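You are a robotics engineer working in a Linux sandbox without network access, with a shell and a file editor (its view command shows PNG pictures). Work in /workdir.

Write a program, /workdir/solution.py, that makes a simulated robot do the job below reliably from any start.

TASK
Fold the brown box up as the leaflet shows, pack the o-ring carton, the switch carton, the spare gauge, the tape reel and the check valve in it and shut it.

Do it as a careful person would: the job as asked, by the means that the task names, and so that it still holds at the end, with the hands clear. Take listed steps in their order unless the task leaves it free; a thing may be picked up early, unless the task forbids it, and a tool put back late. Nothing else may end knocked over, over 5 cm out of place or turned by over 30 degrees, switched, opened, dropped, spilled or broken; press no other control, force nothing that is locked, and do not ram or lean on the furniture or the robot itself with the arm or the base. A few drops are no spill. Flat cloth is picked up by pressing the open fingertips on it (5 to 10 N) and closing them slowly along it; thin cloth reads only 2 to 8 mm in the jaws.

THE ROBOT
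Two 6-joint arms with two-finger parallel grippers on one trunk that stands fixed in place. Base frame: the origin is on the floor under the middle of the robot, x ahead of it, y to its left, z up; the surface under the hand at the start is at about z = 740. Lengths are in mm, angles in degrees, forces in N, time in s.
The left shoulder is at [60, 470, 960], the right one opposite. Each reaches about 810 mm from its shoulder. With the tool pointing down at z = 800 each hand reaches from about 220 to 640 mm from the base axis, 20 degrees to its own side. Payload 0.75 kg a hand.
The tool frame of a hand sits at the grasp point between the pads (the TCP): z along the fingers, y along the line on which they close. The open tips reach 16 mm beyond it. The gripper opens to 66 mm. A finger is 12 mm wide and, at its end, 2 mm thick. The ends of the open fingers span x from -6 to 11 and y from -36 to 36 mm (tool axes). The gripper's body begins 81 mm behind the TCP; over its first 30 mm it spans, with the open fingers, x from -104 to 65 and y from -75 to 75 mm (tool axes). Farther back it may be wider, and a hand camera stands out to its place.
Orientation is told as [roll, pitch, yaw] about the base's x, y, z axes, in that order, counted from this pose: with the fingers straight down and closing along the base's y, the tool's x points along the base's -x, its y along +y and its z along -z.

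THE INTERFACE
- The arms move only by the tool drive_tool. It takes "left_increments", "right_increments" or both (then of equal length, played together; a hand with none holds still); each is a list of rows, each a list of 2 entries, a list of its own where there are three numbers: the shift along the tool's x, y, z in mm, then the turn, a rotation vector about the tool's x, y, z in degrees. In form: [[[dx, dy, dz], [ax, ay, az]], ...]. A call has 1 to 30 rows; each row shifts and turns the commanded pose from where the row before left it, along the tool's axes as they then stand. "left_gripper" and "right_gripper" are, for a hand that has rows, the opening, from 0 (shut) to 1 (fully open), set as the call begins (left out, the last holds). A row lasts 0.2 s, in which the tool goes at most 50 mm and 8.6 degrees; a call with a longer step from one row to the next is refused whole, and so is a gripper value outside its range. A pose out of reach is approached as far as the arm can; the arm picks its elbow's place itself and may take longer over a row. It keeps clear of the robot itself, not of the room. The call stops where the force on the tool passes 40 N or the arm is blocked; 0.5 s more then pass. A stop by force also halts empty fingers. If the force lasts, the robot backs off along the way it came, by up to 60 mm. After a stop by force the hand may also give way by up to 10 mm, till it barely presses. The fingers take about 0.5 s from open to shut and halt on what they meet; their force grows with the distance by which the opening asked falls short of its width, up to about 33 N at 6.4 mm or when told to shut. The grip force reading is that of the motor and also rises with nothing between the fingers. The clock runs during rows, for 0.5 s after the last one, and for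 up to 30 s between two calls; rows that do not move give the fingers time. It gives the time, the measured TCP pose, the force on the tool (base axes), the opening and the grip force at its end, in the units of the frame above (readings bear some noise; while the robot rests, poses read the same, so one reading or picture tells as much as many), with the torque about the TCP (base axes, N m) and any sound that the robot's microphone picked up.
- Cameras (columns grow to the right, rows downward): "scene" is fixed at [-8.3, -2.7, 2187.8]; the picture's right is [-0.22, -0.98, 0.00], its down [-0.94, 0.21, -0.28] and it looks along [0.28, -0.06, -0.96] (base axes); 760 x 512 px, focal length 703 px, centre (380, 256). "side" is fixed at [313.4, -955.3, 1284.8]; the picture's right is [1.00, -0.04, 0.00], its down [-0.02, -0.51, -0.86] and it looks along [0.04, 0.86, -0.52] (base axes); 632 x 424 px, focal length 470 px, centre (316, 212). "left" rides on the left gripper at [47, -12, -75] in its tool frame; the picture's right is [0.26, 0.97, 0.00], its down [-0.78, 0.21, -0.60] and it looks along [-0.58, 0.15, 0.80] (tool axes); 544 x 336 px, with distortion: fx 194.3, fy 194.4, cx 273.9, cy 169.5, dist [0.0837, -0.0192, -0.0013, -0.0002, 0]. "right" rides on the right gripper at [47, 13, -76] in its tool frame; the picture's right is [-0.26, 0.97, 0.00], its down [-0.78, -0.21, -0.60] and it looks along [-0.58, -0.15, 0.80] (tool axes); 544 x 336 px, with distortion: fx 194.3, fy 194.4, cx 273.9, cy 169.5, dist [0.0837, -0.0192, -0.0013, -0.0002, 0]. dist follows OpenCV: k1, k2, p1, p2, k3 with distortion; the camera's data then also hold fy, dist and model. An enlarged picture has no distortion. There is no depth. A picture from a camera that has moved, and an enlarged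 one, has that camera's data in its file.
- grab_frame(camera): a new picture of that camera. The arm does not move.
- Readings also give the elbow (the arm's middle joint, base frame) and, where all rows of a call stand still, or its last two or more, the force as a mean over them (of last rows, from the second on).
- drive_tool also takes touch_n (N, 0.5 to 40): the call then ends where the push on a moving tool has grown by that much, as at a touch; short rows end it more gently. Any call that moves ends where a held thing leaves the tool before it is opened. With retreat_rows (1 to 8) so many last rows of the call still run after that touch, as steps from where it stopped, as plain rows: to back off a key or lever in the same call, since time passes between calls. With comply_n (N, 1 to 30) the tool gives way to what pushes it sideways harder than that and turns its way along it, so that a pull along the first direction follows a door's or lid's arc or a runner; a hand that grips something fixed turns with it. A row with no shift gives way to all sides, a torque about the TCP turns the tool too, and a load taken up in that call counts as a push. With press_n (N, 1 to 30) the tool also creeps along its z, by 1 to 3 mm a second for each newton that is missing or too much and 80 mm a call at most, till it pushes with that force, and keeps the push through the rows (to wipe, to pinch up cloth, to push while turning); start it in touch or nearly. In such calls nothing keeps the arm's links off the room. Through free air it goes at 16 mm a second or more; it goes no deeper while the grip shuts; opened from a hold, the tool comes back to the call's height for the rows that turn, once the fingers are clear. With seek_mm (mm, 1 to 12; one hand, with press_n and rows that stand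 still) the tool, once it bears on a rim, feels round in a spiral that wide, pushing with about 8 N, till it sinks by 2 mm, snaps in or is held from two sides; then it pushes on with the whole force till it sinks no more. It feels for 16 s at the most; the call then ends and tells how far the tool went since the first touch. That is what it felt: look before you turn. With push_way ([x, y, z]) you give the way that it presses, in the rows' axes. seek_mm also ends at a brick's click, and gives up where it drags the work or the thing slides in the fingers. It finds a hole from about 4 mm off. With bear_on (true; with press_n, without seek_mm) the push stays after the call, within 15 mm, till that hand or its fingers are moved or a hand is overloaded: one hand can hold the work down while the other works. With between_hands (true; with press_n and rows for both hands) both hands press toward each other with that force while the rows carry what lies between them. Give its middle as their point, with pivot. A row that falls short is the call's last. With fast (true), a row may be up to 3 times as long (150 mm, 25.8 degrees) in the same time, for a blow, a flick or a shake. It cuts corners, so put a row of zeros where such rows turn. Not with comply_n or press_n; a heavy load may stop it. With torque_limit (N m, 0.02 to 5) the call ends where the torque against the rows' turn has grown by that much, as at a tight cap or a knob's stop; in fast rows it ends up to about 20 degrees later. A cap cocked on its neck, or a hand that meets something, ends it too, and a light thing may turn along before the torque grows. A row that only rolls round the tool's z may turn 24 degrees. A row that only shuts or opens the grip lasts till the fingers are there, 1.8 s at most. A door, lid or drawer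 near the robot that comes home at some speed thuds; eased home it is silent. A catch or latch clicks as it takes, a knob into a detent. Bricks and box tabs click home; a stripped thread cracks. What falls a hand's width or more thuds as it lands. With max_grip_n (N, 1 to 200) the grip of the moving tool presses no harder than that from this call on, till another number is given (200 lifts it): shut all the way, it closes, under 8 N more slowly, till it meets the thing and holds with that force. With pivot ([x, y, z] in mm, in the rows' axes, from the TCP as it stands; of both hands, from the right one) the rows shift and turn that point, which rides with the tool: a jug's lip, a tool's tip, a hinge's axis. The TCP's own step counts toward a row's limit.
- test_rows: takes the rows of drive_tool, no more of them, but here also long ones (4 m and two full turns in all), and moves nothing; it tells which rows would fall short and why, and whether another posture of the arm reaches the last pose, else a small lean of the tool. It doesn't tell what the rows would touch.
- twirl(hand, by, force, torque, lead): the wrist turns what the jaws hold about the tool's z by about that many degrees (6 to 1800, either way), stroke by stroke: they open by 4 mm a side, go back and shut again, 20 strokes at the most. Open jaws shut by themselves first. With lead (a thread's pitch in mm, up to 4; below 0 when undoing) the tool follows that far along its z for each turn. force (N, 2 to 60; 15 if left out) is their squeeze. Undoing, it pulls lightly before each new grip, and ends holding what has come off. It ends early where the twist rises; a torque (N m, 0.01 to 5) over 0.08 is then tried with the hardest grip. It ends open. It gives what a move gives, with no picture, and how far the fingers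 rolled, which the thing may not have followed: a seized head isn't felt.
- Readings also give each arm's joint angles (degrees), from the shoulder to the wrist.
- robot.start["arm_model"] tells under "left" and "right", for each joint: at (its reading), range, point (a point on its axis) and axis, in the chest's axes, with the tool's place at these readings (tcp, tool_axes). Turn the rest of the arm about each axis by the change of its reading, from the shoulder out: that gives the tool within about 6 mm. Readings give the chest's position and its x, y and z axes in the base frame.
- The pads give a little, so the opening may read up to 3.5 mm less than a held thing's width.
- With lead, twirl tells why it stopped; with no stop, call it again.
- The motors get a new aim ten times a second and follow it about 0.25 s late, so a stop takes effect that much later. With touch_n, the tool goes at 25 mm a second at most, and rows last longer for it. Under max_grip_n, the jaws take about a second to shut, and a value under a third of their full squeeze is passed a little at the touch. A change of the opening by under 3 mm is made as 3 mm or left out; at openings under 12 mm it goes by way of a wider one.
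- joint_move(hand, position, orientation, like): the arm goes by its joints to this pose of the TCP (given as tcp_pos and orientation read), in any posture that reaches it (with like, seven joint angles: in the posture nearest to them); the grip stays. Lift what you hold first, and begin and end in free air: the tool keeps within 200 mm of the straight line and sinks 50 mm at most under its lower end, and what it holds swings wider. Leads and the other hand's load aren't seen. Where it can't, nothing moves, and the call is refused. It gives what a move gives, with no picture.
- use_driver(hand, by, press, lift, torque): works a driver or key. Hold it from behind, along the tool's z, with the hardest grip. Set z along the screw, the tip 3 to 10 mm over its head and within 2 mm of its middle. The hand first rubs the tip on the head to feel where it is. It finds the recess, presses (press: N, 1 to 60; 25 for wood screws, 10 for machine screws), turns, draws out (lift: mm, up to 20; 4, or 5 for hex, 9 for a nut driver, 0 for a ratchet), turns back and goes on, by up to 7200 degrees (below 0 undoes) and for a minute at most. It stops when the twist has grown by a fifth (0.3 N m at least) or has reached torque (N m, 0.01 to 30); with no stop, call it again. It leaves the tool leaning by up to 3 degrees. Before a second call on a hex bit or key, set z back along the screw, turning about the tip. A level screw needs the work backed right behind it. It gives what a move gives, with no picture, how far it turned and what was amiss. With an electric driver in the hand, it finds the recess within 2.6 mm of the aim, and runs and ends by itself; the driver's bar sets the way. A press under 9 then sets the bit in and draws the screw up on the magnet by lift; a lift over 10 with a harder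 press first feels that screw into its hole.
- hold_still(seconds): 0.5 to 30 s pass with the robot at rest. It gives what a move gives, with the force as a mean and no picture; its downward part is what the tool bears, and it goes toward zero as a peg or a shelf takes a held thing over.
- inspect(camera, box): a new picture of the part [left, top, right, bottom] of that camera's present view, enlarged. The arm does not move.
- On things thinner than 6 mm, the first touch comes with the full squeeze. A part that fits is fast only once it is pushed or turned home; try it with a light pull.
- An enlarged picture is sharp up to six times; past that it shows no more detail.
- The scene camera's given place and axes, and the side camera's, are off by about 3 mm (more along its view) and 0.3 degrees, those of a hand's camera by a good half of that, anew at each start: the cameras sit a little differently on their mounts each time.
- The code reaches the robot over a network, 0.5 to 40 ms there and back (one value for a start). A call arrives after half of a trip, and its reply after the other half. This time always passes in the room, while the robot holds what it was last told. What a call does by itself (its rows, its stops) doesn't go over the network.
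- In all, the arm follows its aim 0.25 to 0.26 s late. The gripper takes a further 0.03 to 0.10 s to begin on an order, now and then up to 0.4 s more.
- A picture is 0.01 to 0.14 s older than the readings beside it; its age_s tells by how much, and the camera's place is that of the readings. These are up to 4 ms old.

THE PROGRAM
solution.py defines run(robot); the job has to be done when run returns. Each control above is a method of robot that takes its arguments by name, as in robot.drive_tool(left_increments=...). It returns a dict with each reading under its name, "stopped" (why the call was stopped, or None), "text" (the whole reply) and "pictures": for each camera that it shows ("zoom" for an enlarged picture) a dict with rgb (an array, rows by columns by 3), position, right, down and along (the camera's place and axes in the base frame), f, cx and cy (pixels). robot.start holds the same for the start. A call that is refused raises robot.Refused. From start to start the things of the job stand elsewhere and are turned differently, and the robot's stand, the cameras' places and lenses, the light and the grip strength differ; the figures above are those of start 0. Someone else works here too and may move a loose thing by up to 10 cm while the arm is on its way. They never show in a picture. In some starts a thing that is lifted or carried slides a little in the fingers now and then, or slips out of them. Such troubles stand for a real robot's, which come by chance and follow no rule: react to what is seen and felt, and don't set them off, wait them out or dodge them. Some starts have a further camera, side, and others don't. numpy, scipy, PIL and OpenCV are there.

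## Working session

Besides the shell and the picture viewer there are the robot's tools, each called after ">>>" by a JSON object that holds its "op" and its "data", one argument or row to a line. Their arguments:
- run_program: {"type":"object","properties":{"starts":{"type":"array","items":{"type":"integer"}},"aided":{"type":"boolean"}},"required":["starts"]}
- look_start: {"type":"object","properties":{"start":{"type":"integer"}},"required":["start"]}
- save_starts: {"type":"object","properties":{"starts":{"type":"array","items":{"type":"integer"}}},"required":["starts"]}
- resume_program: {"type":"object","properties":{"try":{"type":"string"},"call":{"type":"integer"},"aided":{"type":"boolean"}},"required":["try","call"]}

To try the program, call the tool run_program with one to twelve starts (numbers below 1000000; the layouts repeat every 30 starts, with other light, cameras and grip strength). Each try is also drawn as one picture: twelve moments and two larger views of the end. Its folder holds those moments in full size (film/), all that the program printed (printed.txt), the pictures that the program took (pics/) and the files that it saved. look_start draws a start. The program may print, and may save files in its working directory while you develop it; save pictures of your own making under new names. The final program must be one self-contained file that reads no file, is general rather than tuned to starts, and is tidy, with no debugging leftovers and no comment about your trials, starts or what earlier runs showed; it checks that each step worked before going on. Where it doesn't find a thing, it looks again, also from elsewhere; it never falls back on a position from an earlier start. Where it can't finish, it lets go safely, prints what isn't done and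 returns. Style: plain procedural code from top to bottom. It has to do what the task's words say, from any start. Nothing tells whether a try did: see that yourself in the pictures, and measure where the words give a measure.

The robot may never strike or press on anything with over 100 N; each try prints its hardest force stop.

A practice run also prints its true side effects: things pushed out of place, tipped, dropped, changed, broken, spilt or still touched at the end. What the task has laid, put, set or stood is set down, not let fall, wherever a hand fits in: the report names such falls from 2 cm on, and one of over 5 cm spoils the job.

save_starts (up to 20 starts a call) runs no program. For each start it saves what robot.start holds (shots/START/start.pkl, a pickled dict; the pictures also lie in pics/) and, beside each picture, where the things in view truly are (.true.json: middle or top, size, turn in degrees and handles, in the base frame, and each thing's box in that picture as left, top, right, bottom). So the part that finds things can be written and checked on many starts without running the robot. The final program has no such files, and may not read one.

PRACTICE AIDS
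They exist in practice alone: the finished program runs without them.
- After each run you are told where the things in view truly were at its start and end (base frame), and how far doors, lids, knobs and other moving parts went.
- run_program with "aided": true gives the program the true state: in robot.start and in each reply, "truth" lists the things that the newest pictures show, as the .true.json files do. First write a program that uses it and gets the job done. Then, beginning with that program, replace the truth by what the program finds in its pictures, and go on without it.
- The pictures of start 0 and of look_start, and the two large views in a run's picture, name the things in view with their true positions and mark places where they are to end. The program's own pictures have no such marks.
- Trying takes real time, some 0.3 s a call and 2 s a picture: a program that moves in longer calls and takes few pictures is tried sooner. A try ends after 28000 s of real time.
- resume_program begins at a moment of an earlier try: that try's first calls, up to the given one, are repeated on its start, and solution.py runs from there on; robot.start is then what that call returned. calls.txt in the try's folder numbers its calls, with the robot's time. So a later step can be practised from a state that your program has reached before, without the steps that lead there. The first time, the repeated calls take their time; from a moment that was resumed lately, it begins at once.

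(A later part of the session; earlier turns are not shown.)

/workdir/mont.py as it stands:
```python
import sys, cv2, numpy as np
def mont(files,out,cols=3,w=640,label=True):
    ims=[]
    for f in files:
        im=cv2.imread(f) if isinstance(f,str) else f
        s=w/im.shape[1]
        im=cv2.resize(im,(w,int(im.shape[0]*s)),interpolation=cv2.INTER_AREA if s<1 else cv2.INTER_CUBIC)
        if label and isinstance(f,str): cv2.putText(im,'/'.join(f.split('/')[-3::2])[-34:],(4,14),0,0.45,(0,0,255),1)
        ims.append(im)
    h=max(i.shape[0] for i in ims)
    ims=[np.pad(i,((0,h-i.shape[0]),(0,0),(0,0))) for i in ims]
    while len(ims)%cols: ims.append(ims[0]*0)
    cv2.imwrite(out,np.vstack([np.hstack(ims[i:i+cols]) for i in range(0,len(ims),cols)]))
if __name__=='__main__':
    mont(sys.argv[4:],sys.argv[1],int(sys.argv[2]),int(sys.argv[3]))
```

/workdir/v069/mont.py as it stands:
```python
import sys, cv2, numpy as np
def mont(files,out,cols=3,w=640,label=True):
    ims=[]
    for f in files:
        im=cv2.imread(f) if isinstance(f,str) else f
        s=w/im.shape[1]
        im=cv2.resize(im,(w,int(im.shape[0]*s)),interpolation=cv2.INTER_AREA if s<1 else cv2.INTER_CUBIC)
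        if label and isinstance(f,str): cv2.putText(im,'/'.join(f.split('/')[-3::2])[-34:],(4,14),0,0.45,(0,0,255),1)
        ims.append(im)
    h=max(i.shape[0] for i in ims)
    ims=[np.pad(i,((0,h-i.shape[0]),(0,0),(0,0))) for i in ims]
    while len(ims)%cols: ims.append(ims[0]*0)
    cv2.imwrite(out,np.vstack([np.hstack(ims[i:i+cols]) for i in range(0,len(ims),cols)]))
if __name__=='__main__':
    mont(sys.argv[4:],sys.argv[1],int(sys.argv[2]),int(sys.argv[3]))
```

```bash
cd /workdir; ls; cmp solution.py v071/solution.py && echo same; ls runs/071_start23 runs/071_start23/film; ls runs/071_start23/pics | wc -l; cat runs/071_start23/printed.txt | head -100
```

```text
box.py
box_063.py
boxpose.json
calres.pkl
chk.py
conc.py
core.py
dev.py
devrun.py
final.py
final_prev.py
find.py
geo_fit.py
idfit.py
lab.py
lib.py
lid.py
lid_063.py
loader.py
main.py
mkdev.sh
mkfinal.py
mont.py
o1.txt
o2.txt
ops.py
ops_063.py
ops_pinch_old.py
ops_sweep_old.py
opt2d.py
pack.py
pics
plan.py
runs
see.py
see_063.py
shots
sim2d.py
solution.py
start0
t1.py
t10.py
t11.py
t12.py
t13.py
t14.py
t15.py
t16.py
t17.py
t18.py
t19.py
t2.py
t20.py
t21.py
t22.py
t23.py
t24.py
t25.py
t26.py
t27.py
t28.py
t29.py
t3.py
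t30.py
t31.py
t32.py
t33.py
t34.py
t35.py
t4.py
t5.py
t6.py
t7.py
t8.py
t9.py
tools.py
v
v066
v069
v070
v071
same
runs/071_start23:
calls.txt
film
film.png
pics
printed.txt
solution.py

runs/071_start23/film:
00_0s.png
01_97s.png
02_173s.png
03_430s.png
04_658s.png
05_1015s.png
06_1328s.png
07_1871s.png
08_2037s.png
09_2301s.png
10_2519s.png
11_2980s.png
342
74 s: carry o-ring carton
119 s: carry switch carton
155 s: drag
181 s: pinch side+
233 s: drag
260 s: pinch side-
297 s: pinch side-
335 s: pinch side-
380 s: pinch side-
426 s: drag
457 s: bend side-
515 s: bend side+
581 s: drag
625 s: fold_ear front ear-
675 s: squeeze_ear front ear-
737 s: fold_ear back ear-
789 s: squeeze_ear back ear-
849 s: drag
893 s: fold_ear front ear+
947 s: squeeze_ear front ear+
1001 s: fold_ear back ear+
1065 s: squeeze_ear back ear+
1122 s: pinch inner
1175 s: roll_front
1258 s: carry check valve
1294 s: carry spare gauge
1419 s: drag
1450 s: pinch wing+
1498 s: pinch wing-
1540 s: pinch wing-
1583 s: bend wing-
1633 s: bend wing+
1776 s: drag
1807 s: pinch flap
1847 s: bend flap
1994 s: carry tape reel
2128 s: carry o-ring carton
2257 s: carry spare gauge
2301 s: carry switch carton
2348 s: carry check valve
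2389 s: shut_lid
2488 s: look_at_lid
2511 s: shut_lid
2583 s: look_at_lid
2605 s: shut_lid
2678 s: look_at_lid
Trouble while shutting the lid: the lid does not stay shut
2701 s: shut_lid
2773 s: look_at_lid
2796 s: shut_lid
2866 s: look_at_lid
2888 s: shut_lid
2958 s: look_at_lid
Trouble while shutting the lid: the lid does not stay shut
Not done: shutting the lid
```

View /workdir/runs/071_start23/film.png

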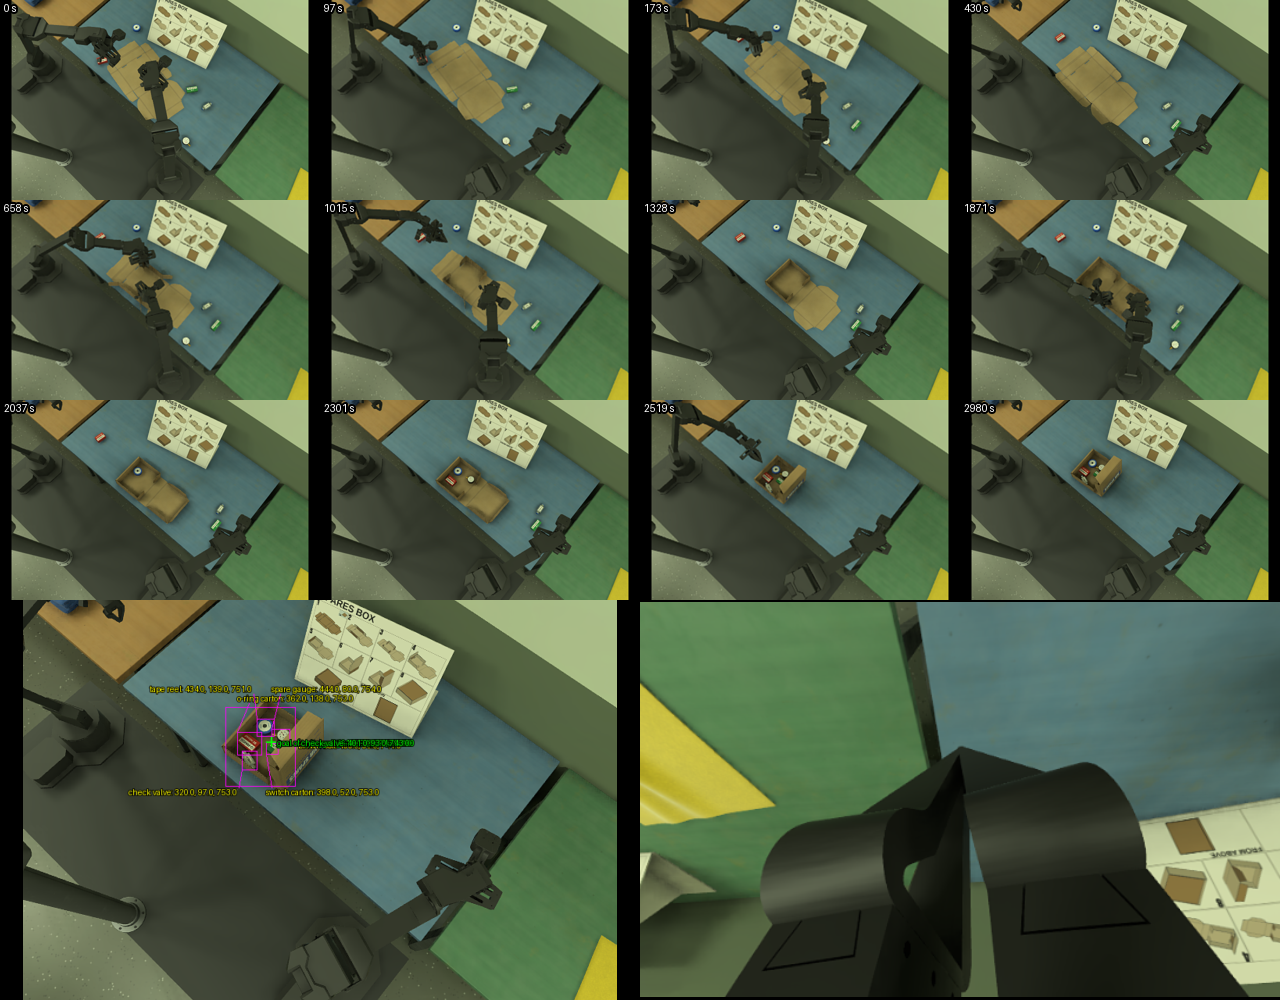

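```bash
cd /workdir; ls runs/071_start23/pics | grep png | tail -60 | tr '\n' ' '; echo; grep -n "" runs/071_start23/calls.txt | awk 'NR>1' | tail -5 | cut -c1-200; cat lid.py
```

```text
520_zoom.png 521_zoom.png 525_right.png 548_zoom.png 549_zoom.png 552_left.png 575_zoom.png 577_left.png 619_zoom.png 620_zoom.png 621_scene.png 623_right.png 640_scene.png 642_right.png 659_scene.png 660_zoom.png 663_left.png 669_left.png 675_left.png 682_right.png 699_zoom.png 702_right.png 728_zoom.png 731_right.png 750_zoom.png 752_right.png 775_zoom.png 778_right.png 799_zoom.png 800_zoom.png 803_left.png 823_zoom.png 824_zoom.png 825_scene.png 826_zoom.png 829_left.png 835_left.png 841_left.png 847_right.png 865_zoom.png 867_right.png 888_zoom.png 891_right.png 910_zoom.png 911_zoom.png 912_scene.png 913_zoom.png 916_left.png 922_left.png 928_left.png 934_right.png 941_left.png 958_zoom.png 959_scene.png 960_zoom.png 963_left.png 969_left.png 975_left.png 981_right.png 986_left.png 
1225:1225 2966.0 s inspect
1226:1226 2972.9 s drive_tool
1227:1227 2972.9 s grab_frame
1228:1228 2979.2 s drive_tool
1229:1229 2980.0 s joint_move


# How the lid comes over: the angles of the back wall and of the lid's crease, and how far from that it is pushed.
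SWING = np.array([(0, 0, 125), (42, 24, 120), (70, 29, 100), (90, 38, 62),
                  (90, 58, 62), (90, 80, 62), (90, 92, 62)], float)
# The angles at which the two can come to rest: sprung back from somewhere on that way, or held by the flap.
RESTS = [(0, 0), (10, 0), (20, 5), (32, 10), (44, 15), (47, 28), (50, 42), (51, 54), (86, 78), (88, 86), (90, 93)]


def swing_at(k):
    """A row of the lid's way from where it rests; with its crease bent already, it is pushed close to that."""
    back, lid, way = S.box["back"], min(S.box["lid"], 56), SWING.copy()
    way[0, :2] = min(back, 20), min(lid, 10)
    if lid > 35:
        way[:4] = (back - 15, lid, 25), (back, lid, 25), (90, lid, 25), (90, lid, 62)
    return [np.interp(k, range(len(way)), column) for column in way.T]


def lid_state(k, flap=None):
    back, lid, _ = swing_at(k)
    return {**S.box, "back": back, "lid": lid, "flap": S.box["flap"] if flap is None else flap}


def front_hand():
    return HANDS[int(np.cos(np.radians(S.box["yaw"])) > 0)]


def clash(poses, boxes, skip):
    """How near a hand comes to the card, other than the panels it is to touch, as both move."""
    names = [name for name in PANELS if name not in skip]
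    return shortfall(min(room(pose, card_points(box, names)) for pose, box in zip(poses, boxes)), 0, 10)


def poke_pose(name, box, spot, way, veer, tilt, roll):
    """Shut fingertips on a spot of a panel's outer face, leaning toward the box's back (1) or front (-1)."""
    R, t = placed(box)[name]
    axes = lean(S.box["yaw"] + 90 * way + veer, tilt, roll)
    tip = R @ [*spot, -1.5] + t + axes @ (np.tanh(4 * R[:, 2] @ axes) * [-5.5, -2, 0])
    while name == "lid" and room((tip, axes, 0), np.linspace((-30, 302.5, 0), (30, 302.5, 0), 13) @ R.T + t) < 1:
        tip -= R[:, 2]
    return tip + max(0.0, TABLE + 18 - tip[2]) * UP, axes, 0


def rim_pose(*way):
    p, R, _ = poke_pose("rim", S.box, (0, -144), 1, *way)
    return p + box_point(0, 7) - box_point(0, 0, 2), R, 0


def watch_pose(*way):
    p, R, _ = rim_pose(*way)
    return p - 70 * R[:, 2], R, 66


def push_pose(k, veer, tilt, roll):
    spot = (0, 139.6 + swing_at(k)[2])
    return poke_pose("lid", lid_state(k), spot, -1, veer, tilt - np.interp(k, (4, 6), (0, 10)), roll)


def tuck_pose(k, flap, *way):
    return poke_pose("flap", lid_state(k, flap), (0, 302.5 + np.interp(k, (4.73, 5), (33, 16))), 1, *way)


def plan_lid():
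    """How one hand holds the rim and tucks the flap in, and how the other pushes the lid over."""
    pushes, tucks = (0, 1, 2, 3, 4, 6), ((4, None), (4, 126), (5, 108))

    def push_poses(hand, *way):
        return [push_pose(k, *way) for k in pushes]

    def tuck_poses(hand, *way):
        return [tuck_pose(*state, *way) for state in tucks] + [rim_pose(*way), watch_pose(*way)]
    leans = [(veer, tilt, roll) for veer in (-30, -15, 0, 15, 30) for tilt in (50, 57) for roll in (0, 180)]
    front, back = front_hand(), other(front_hand())
    boxes, touched = [lid_state(k) for k in pushes], ["lid", "flap"]
    options = [((way[0] / 40) ** 2 + clash(push_poses(back, *way), boxes, touched), back, *way) for way in leans]
    push = ranked(options, push_poses, [around()])[0]
    boxes, touched = [lid_state(*state) for state in tucks], ["flap", *family("front")]
    options = [((way[0] / 30) ** 2 + clash(tuck_poses(front, *way), boxes, touched), front, *way) for way in leans]
    tuck = ranked(options, tuck_poses, [around()])[0]
    return push[0] + tuck[0], push[1], tuck[1]


def flap_pose(shift, slant, lag, flip, k):
    """Fingers astride the flap as the lid is lifted; they lag behind its turn by so many degrees."""
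    R, t = placed(lid_state(k, S.box["flap"] - lag * k))["flap"]
    return R @ [shift, 329, 0] + t, frame(turn(R[:, 2], slant) @ -R[:, 1], flip * R[:, 2]), 10


def lift_lid():
    """Take the lid by its flap and lift it, so that it stays off the table."""
    def poses(hand, *way):
        p, R, _ = flap_pose(*way, 0)
        return [(p - 40 * R[:, 2], R, 34)] + [flap_pose(*way, k) for k in (0, 0.5, 1)]
    options = [((slant / 40) ** 2 + (shift / 50) ** 2 + (lag / 25) ** 2, other(front_hand()), shift, slant, lag, flip)
               for shift in (-30, 0, 30) for slant in (-30, -15, 0, 15, 30) for lag in (0, 7, 14, 21, 28) for flip in (1, -1)]
    cost, (hand, *way) = ranked(options, poses, [around()])[0]
    note("lift", round(cost, 2), hand, way)
    afford(cost)
    go({hand: poses(hand, *way)[0]})
    look_close(hand)
    move(hand, flap_pose(*way, 0)[:2], pace=8)
    move(hand, grip=0, wait=7, max_grip_n=10)
    snap("grip", 250, hand)
    if not 0.9 < opening(hand) < 6:
        raise Trouble("the flap is not between the fingers")
    move(hand, *[flap_pose(*way, k)[:2] for k in np.linspace(0, 1, 20)], pace=10)
    snap("up", 250, hand)
    move(hand, *[flap_pose(*way, k)[:2] for k in np.linspace(1, 0.4, 10)], pace=10)
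    move(hand, grip=30, wait=3)
    p, R, _ = S.arm[hand].goal
    move(hand, p - 50 * R[:, 2], pace=12, wait=0)
    S.box.update(back=10.0, lid=0.0, flap=S.box["flap"] - 6)


def shut_lid():
    """With the box held by its rim, push the lid over, guide its flap in behind the front wall and press it shut."""
    cost, (back, *push_way), (front, *tuck_way) = plan_lid()
    note("lid", round(cost, 2), push_way, tuck_way)
    afford(cost)
    rear = unit(box_point(0, 1) - box_point(0, 0))

    def push(k, force, tucking=0.0):
        inward = placed(lid_state(k))["lid"][0][:, 2]
        return *push_pose(k, *push_way)[:2], (force + 1.4 * tucking) * inward - 0.3 * tucking * rear

    def tuck(k, flap, gap=0.0):
        (p, R, _), inward = tuck_pose(k, flap, *tuck_way), placed(lid_state(k, flap))["flap"][0][:, 2]
        return p - gap * inward, R, 2.9 * max(0.0, flap - rest) / (126 - rest) * inward
    p, R, _ = rim_pose(*tuck_way)
    go({front: (p - 40 * R[:, 2], R, 0)})
    look_close(front)
    p = rim_pose(*tuck_way)[0]
    move(front, p + 14 * UP, pace=10)
    settle(front)
    move(front, p, (p, R, -12 * UP), pace=4)
    snap("rim", 150, front)
    if S.box["back"] + S.box["lid"] < 20:
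        lift_lid()
    rest = S.box["flap"]
    p, R, _ = push(0, 0)
    p -= min(8.0, p[2] - TABLE - 18) * UP
    go({back: (p + 90 * rear + 90 * UP, R, 0)})
    move(back, p + 90 * rear, p, pace=10)
    snap("under", 250, back)
    for k in (1, 2, 3, 4):
        move(back, *[push(j, min(1.6, 0.5 * j)) for j in np.linspace(k - 1, k, 10)], pace=7)
        snap("push", 220, back)
    move(back, push(4.25, 1.6), push(4, 1), pace=4)
    p = S.arm[front].goal[0]
    move(front, (p, None, REST), p + 9 * UP, p + 12 * UP - 45 * rear, tuck(4, rest, 12)[0] - 25 * rear, tuck(4, rest, 12), pace=8)
    settle(front)
    snap("near", 150, front)
    shares = np.linspace(0, 1, 14)
    drive({front: route(front, [tuck(4, rest + share * (126 - rest)) for share in shares], 4),
           back: route(back, [push(4, 1, share) for share in shares])})
    snap("tucked", 150, front)
    show(back)
    steps = np.linspace(4, 5, 16)
    drive({front: route(front, [tuck(k, np.interp(k, (4, 4.73, 5), (126, 125, 108))) for k in steps], 8),
           back: route(back, [push(k, 1, np.interp(k, (4.73, 5), (1, 0.5))) for k in steps], 8)})
    snap("in", 150, front)
    p, R, _ = S.arm[front].goal
    move(front, (p - 50 * R[:, 2], R, REST), pace=8, wait=0)
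    snap("left", 150, back)
    S.box["flap"] = 25.0
    move(back, *[push(k, 3) for k in np.linspace(5, 6, 8)], push(6, 11), pace=4)
    snap("pressed", 150, back)
    let_go(back)
    snap("end", 150, back)


def press_lid():
    """Press down a lid that stands ajar with its flap inside."""
    cost, (hand, *way), _ = plan_lid()
    afford(cost)
    go({hand: raised(push_pose(4.8, *way), 30)})
    move(hand, *[(*push_pose(k, *way)[:2], -force * UP) for k, force in ((4.8, 0), (5, 3), (6, 3), (6, 14))], pace=4)
    let_go(hand)


def look_at_lid():
    """See from the front and from above where the box lies and how its lid stands."""
    park()
    above = scene_view(box_point(0, 60, 50), 290)
    hand, *way = plan_lid()[2]
    go({hand: watch_pose(*way)})
    views = [hand_view(hand), above]
    park()
    fit_lid(views)


def hidden(view):
    """Whether a view from above shows only card where the things lie in the front of the box."""
    points = np.array([box_point(x, y, 40) for x in range(-70, 71, 2) for y in range(-60, 1, 2)])
    pixels = project(view.picture, view.camera, points)[None].astype(np.float32)
    return (cv2.remap(view.brown, pixels, None, cv2.INTER_NEAREST) > 0).mean() > 0.8


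def fit_lid(views):
    """Set the box's place and the angles of its back wall and lid to those whose outline fits these views best."""
    def moved(x, y, spin):
        return {**S.box, **dict(zip("xy", box_point(x, y))), "yaw": S.box["yaw"] + spin}

    def score(box):
        return sum(outlined(view, placed(box)) for view in views) + 0.3 * (box["back"] + box["lid"])
    brown, light = views[0].brown, views[0].picture["rgb"][..., 1]
    brown[(brown == 0) & (light > 1.3 * np.median(light[brown >= brown.max()]))] = -1
    rest, rests = S.box["flap"], RESTS
    for slides, sidesteps in ((range(-24, 25, 4), range(-15, 16, 3)), (range(-6, 7, 2), range(-3, 4))):
        folds = [{"back": back, "lid": lid, "flap": 85 if lid > 60 else rest} for back, lid in rests]
        S.box = max(({**moved(0, y, 0), **fold} for y in slides for fold in folds), key=score)
        S.box = max((moved(x, 0, spin) for x in sidesteps for spin in range(-4, 5, 2)), key=score)
        rests = RESTS[-3:] if hidden(views[1]) else RESTS[:-3]
    fold = {"back": S.box["back"], "lid": S.box["lid"], "flap": rest}
    fit_box(views, {"x": 3, "y": 3, "yaw": 2, "back": 4, "lid": 4, "flap": 15}, (6, 4, 3))
    S.box.update(fold)
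```

View /workdir/runs/071_start23/film/09_2301s.png

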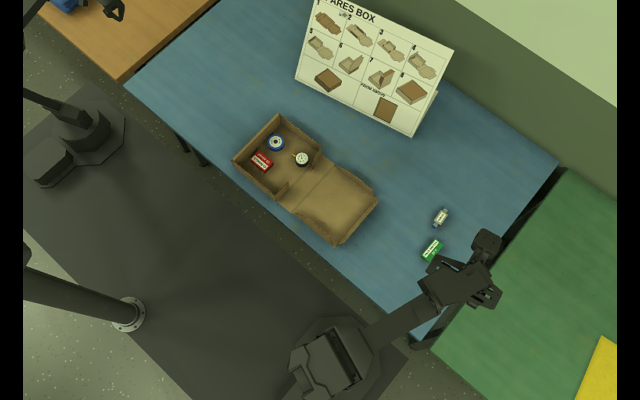

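View /workdir/runs/071_start29/film.png

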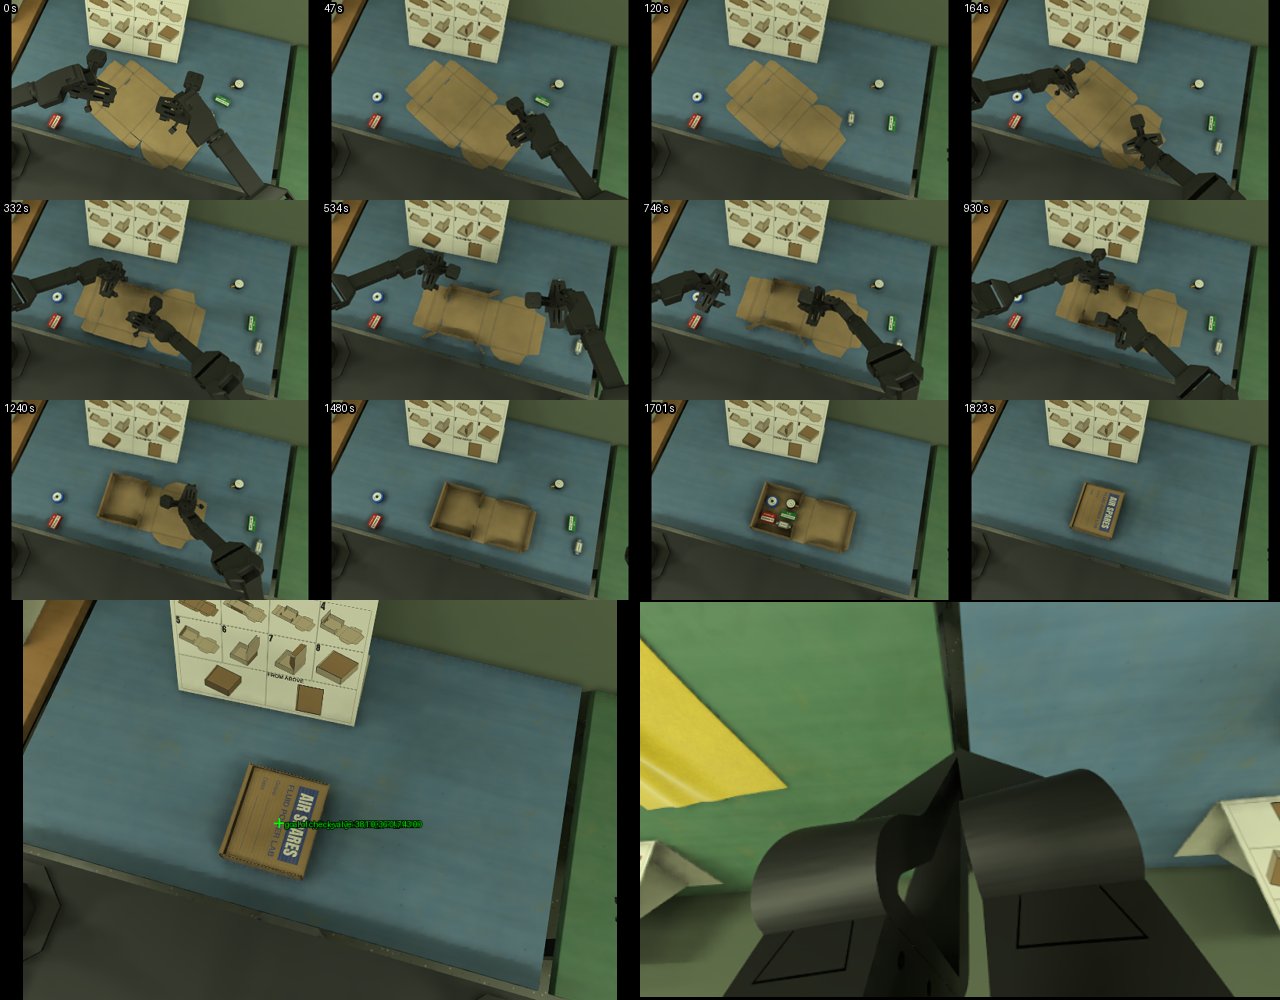

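```bash
cd /workdir; ls runs/071_start23/pics | grep png | sort -n | tr '\n' ' '; echo; awk '{print}' runs/071_start23/calls.txt | grep -E "inspect|grab" | awk '{printf "%s:%s ", $1, $2}'; echo; cat main.py
```

```text
000_left.png 000_right.png 000_scene.png 000_side.png 007_scene.png 008_scene.png 009_zoom.png 011_left.png 014_left.png 016_left.png 019_left.png 021_left.png 024_left.png 029_right.png 031_right.png 034_right.png 037_right.png 039_right.png 042_right.png 046_scene.png 047_scene.png 048_zoom.png 049_zoom.png 050_zoom.png 051_zoom.png 053_zoom.png 056_left.png 076_scene.png 078_right.png 099_scene.png 100_scene.png 113_zoom.png 117_left.png 146_zoom.png 147_scene.png 159_zoom.png 162_left.png 181_zoom.png 183_left.png 203_zoom.png 205_left.png 229_zoom.png 231_left.png 258_zoom.png 259_scene.png 271_zoom.png 274_left.png 299_zoom.png 300_zoom.png 303_right.png 327_zoom.png 328_zoom.png 329_scene.png 330_zoom.png 345_zoom.png 347_left.png 363_zoom.png 364_zoom.png 368_left.png 392_zoom.png 393_zoom.png 395_right.png 411_zoom.png 412_zoom.png 415_right.png 439_zoom.png 440_zoom.png 441_scene.png 452_zoom.png 455_left.png 471_zoom.png 472_zoom.png 476_left.png 499_zoom.png 500_zoom.png 504_right.png 520_zoom.png 521_zoom.png 525_right.png 548_zoom.png 549_zoom.png 552_left.png 575_zoom.png 577_left.png 619_zoom.png 620_zoom.png 621_scene.png 623_right.png 640_scene.png 642_right.png 659_scene.png 660_zoom.png 663_left.png 669_left.png 675_left.png 682_right.png 699_zoom.png 702_right.png 728_zoom.png 731_right.png 750_zoom.png 752_right.png 775_zoom.png 778_right.png 799_zoom.png 800_zoom.png 803_left.png 823_zoom.png 824_zoom.png 825_scene.png 826_zoom.png 829_left.png 835_left.png 841_left.png 847_right.png 865_zoom.png 867_right.png 888_zoom.png 891_right.png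 910_zoom.png 911_zoom.png 912_scene.png 913_zoom.png 916_left.png 922_left.png 928_left.png 934_right.png 941_left.png 958_zoom.png 959_scene.png 960_zoom.png 963_left.png 969_left.png 975_left.png 981_right.png 986_left.png 1003_zoom.png 1004_scene.png 1005_zoom.png 1008_left.png 1014_left.png 1020_left.png 1026_right.png 1031_right.png 1050_zoom.png 1051_scene.png 1053_right.png 1072_zoom.png 1073_scene.png 1075_right.png 1092_zoom.png 1093_scene.png 1096_left.png 1102_right.png 1129_zoom.png 1132_left.png 1138_left.png 1162_zoom.png 1165_left.png 1170_left.png 1196_zoom.png 1199_left.png 1204_left.png 1228_zoom.png 1231_left.png 1237_left.png 1259_zoom.png 1262_left.png 1267_left.png 1290_zoom.png 1292_left.png 
6:9.3 7:9.8 8:10.0 10:14.8 12:19.1 14:23.3 16:28.2 18:31.8 20:36.4 24:46.6 26:51.0 28:54.7 30:60.5 32:64.3 34:68.6 37:77.2 38:77.3 39:77.7 40:79.7 41:81.8 42:84.0 43:86.1 45:92.1 61:119.0 63:124.9 80:154.6 81:155.2 92:180.8 95:190.5 121:233.3 122:234.1 133:259.9 135:266.7 152:297.0 154:303.6 172:335.0 174:341.8 196:380.4 198:387.2 223:425.5 224:430.2 235:456.9 238:468.0 261:515.1 262:515.3 265:533.5 287:580.8 288:581.0 289:592.2 290:594.2 304:625.1 306:636.4 321:675.4 322:675.7 325:693.1 348:736.6 349:736.9 351:749.7 366:789.0 367:789.3 370:806.2 393:849.0 394:849.3 395:865.0 406:892.7 409:908.0 424:947.2 425:947.5 428:962.7 451:1000.8 452:1001.1 455:1019.3 471:1065.1 472:1065.4 475:1082.2 498:1121.6 499:1121.9 502:1135.1 524:1175.4 526:1184.8 567:1258.4 568:1258.7 569:1260.1 571:1265.2 588:1294.0 590:1298.9 607:1328.0 608:1330.1 611:1339.5 617:1360.8 623:1384.4 629:1407.4 646:1449.5 649:1457.4 674:1498.4 677:1506.0 696:1539.6 698:1546.5 720:1583.1 723:1594.3 743:1633.1 744:1633.3 747:1647.0 767:1685.8 768:1686.0 769:1687.0 770:1688.8 773:1698.2 779:1719.2 785:1742.5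 791:1765.0 808:1806.8 810:1812.0 831:1847.0 834:1861.1 852:1901.8 853:1902.1 854:1903.0 855:1905.2 858:1914.6 864:1935.6 870:1958.9 876:1982.1 882:2003.4 899:2036.5 900:2036.8 901:2038.7 904:2048.1 910:2069.5 916:2093.1 922:2115.9 927:2131.6 943:2165.5 944:2165.8 945:2168.0 948:2177.4 954:2198.8 960:2222.3 966:2245.0 971:2260.5 989:2300.9 990:2301.1 992:2305.4 1011:2347.9 1012:2348.1 1014:2353.5 1031:2389.0 1032:2389.2 1035:2397.2 1041:2408.1 1068:2496.3 1071:2503.9 1076:2519.4 1100:2590.6 1103:2598.2 1108:2613.8 1133:2686.5 1136:2694.1 1141:2709.7 1165:2781.2 1168:2788.8 1173:2804.3 1195:2873.6 1198:2881.2 1203:2896.8 1225:2966.0 1227:2972.9 


def facing():
    """1 where the lid lies to the robot's right, -1 where it lies to its left."""
    return -np.sign(np.cos(np.radians(S.box["yaw"])))


def pair(name):
    """The far and the near one of two like panels."""
    return (name + "-", name + "+")[::int(facing())]


def station(name=None):
    """Where the box is best worked on: in the middle, or off to one side for its long creases."""
    x, y = max(372, S.table.front + 76), 10
    if name and "ear" in name and name == pair(name[:-1])[1]:
        x = max(x, 408)
    if name and name[:-1] in ("side", "wing"):
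        x, y = 405, 110
        if name == pair(name[:-1])[1] and not started(name):
            x, y = max(408, S.table.front + 125 + WIDTH[name]), 90
    return x, y * facing(), 90 + 90 * facing()


def work_zone():
    """The part of the table that the box is going to cover."""
    names = [None, *pair("side"), *pair("wing")]
    return footprint([S.box] + [{**S.box, **dict(zip(POSE, station(name)))} for name in names])


def clear_table():
    """Put aside the things that lie where the box is to be worked on."""
    for _ in range(12):
        find_things()
        zone = work_zone()
        close = [name for name, place in S.things.items() if (zone[:, :2] @ place[:2] + zone[:, 2]).max() < 62]
        if not close:
            return
        plans = {name: plan_carry(name, free_places(name, zone), False) for name in close}
        name = min(close, key=lambda name: plans[name][0])
        attempt(carry, name, plans[name], 40)
    raise Trouble("things lie in the way")


def bring(goal, plan):
    """Drag the box to the best place near a station, unless the next step's plan is as good where it lies."""
    def cost(x, y, yaw):
        lying, S.box = S.box, {**S.box, "x": x, "y": y, "yaw": yaw}
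        zone = footprint([S.box])
        total = plan()[0] + shortfall((S.leaflet[:, :2] @ zone[:, :2].T + zone[:, 2]).max(1).min(), 5, 20)
        S.box = lying
        return total
    for tries in range(4):
        pose = np.array([S.box[name] for name in POSE])
        here = cost(*pose) + S.setbacks // 2 if (abs(wrap(pose - goal)) < (45, 50, 7 + tries)).all() else np.inf
        if here < 2:
            return
        there, shift = min((cost(goal[0] + shift, *goal[1:]) + abs(shift) / 30, shift) for shift in (-12, 0, 15, 30))
        if here < there + 1 + tries:
            return
        clear_table()
        attempt(drag, goal[0] + shift, *goal[1:])
        look_over()


def retreat():
    """Let go of whatever is held, and draw both hands off the work."""
    low = [hand for hand in sorted(HANDS, key=opening, reverse=True) if S.arm[hand].goal[0][2] < 900]
    for hand in low * 3:
        if hand not in low:
            continue
        p, R, _ = S.arm[hand].goal
        try:
            wider = min(66, opening(hand) + 16) if opening(hand) > 1 else 0
            move(hand, (p, R, REST), grip=wider, wait=4, max_grip_n=200)
            move(hand, p - 25 * R[:, 2], p - 25 * R[:, 2] + 50 * UP, pace=10)
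            low.remove(hand)
        except Trouble as trouble:
            print("While drawing back:", trouble)


def attempt(action, *arguments):
    """Do one action; where it is stopped, draw back so that it can be tried in another way."""
    print(f"{S.reply['time_s']:.0f} s:", action.__name__, *[name for name in arguments if isinstance(name, str)])
    try:
        result = action(*arguments)
        S.setbacks = 0
        return result
    except Trouble as trouble:
        print(f"{action.__name__} was stopped: {trouble}")
        S.setbacks += 1
        retreat()


def start_panel(name):
    """Pinch a panel till it stands off the table."""
    for _ in range(14):
        if started(name):
            return
        bring(station(name), lambda: plan_pinch(name))
        attempt(pinch, name)
        look_over()
    raise Trouble(f"the {name} panel does not come off the table")


def raise_panel(name, far, least):
    """Bend a panel so far, again and again, till it rests at the least angle that will do."""
    for tries in range(7):
        if S.box[name] >= least - tries:
            return
        start_panel(name)
        bring(station(name), lambda: plan_bend(name, {name: far}))
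        attempt(bend, name, {name: min(170, far + 4 * tries)})
        look_over(*family(name))
        if S.box[name] < 35:
            S.box.update(dict.fromkeys(family(name), 0.0))
    raise Trouble(f"the {name} panel does not stay up")


def turn_ear(name):
    """Turn an ear in till it rests square."""
    for _ in range(7):
        if S.box[name] >= 86:
            return
        if S.box[name] < 55:
            bring(station(name), lambda: plan_ear(name, 150))
            attempt(fold_ear, name, 150)
        else:
            bring(station(name), lambda: plan_squeeze(name))
            attempt(squeeze_ear, name)
        look_over(PANELS[name][0], name)
    raise Trouble(f"the {name} does not stay in")


def raise_sides():
    """Stand both side walls up."""
    clear_table()
    far, near = pair("side")
    start_panel(near)
    for name in (far, near):
        raise_panel(name, 166, 84)


def turn_ears():
    """Turn the four ears of the side walls in."""
    for names in zip(pair("front ear"), pair("back ear")):
        for name in names:
            turn_ear(name)


def lock_front():
    """Roll the front wall over the ears till its tabs are heard to go home."""
    S.clicks = 0
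    for _ in range(6):
        start_panel("inner")
        bring(station(), plan_roll)
        attempt(roll_front)
        S.box.update(front=90.0, rim=90.0, inner=90.0)
        look_over("front")
        if S.clicks >= 2 and S.box["front"] > 80:
            S.box["front"] = 90.0
            return
        S.box.update(dict.fromkeys(family("front"), 0.0) if S.box["front"] < 25 else {"rim": 54.0, "inner": 60.0})
    raise Trouble("the tabs of the front wall are not home")


def raise_lid_edges():
    """Stand the lid's wings up and crease its flap."""
    far, near = pair("wing")
    start_panel(near)
    for name, reach, least in ((far, 170, 87), (near, 170, 87), ("flap", 130, 60)):
        raise_panel(name, reach, least)


def packed(name):
    """Whether a thing was last seen inside the box's walls."""
    if name not in S.things:
        return False
    local = (body(name, *S.things[name]) - box_point(0, 0)) @ rot_z(np.radians(S.box["yaw"]))
    return abs(local[:, 0]).max() < 94 and -73 < local[:, 1].min() and local[:, 1].max() < 86


def pack():
    """Put the things in the box one by one, till all are seen to lie in it."""
    bring(station(), plan_lid)
    laid = set()
    for _ in range(18):
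        find_things()
        loose = [name for name in THINGS if name not in laid or not packed(name)]
        if not loose:
            return
        for name in [name for name in loose if name in S.things][:1]:
            plan = plan_carry(name, box_places(name), True)
            if plan[0] > 5 and packed(name):
                laid.add(name)
                continue
            if plan[0] > 5:
                plan = min(plan, plan_carry(name, free_places(name, work_zone()), False), key=lambda plan: plan[0])
            laid = laid | {name} if attempt(carry, name, plan, 72) else laid - {name}
        look_over()
    raise Trouble("not in the box: " + ", ".join(name for name in THINGS if not packed(name)))


def shut():
    """Bring the lid over till it is seen to stay shut."""
    S.things = {}
    for _ in range(3):
        attempt(press_lid if S.box["lid"] > 60 else shut_lid)
        attempt(look_at_lid)
        if S.box["back"] + S.box["lid"] > 170:
            return
    raise Trouble("the lid does not stay shut")


STEPS = [("finding the blank", calibrate), ("raising the sides", raise_sides), ("turning the ears in", turn_ears),
         ("locking the front wall", lock_front), ("creasing the lid's wings and flap", raise_lid_edges),
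         ("packing", pack), ("shutting the lid", shut)]


def manage(what, step):
    """Do a step of the job, and tell whether it worked."""
    try:
        step()
        return True
    except Exception as trouble:
        print(f"Trouble while {what}: {trouble}")
        retreat()
        return False


def run(robot):
    begin(robot)
    todo = list(STEPS)
    while todo and any(manage(*todo[0]) for _ in range(2)):
        todo.pop(0)
    manage("taking the hands away", park)
    print("Not done: " + ", ".join(what for what, _ in todo) if todo else "The box is folded, packed and shut.")
```

```bash
cd /workdir; P=runs/071_start23/pics; python3 mont.py v/a.png 3 520 $P/520_zoom.png $P/521_zoom.png $P/548_zoom.png $P/549_zoom.png $P/619_zoom.png $P/620_zoom.png $P/910_zoom.png $P/911_zoom.png $P/1092_zoom.png; python3 mont.py v/b.png 3 520 $P/1096_left.png $P/1102_right.png $P/1129_zoom.png $P/1132_left.png $P/1138_left.png $P/1162_zoom.png $P/1165_left.png $P/1290_zoom.png $P/1292_left.png
```

```text
(no output)
```

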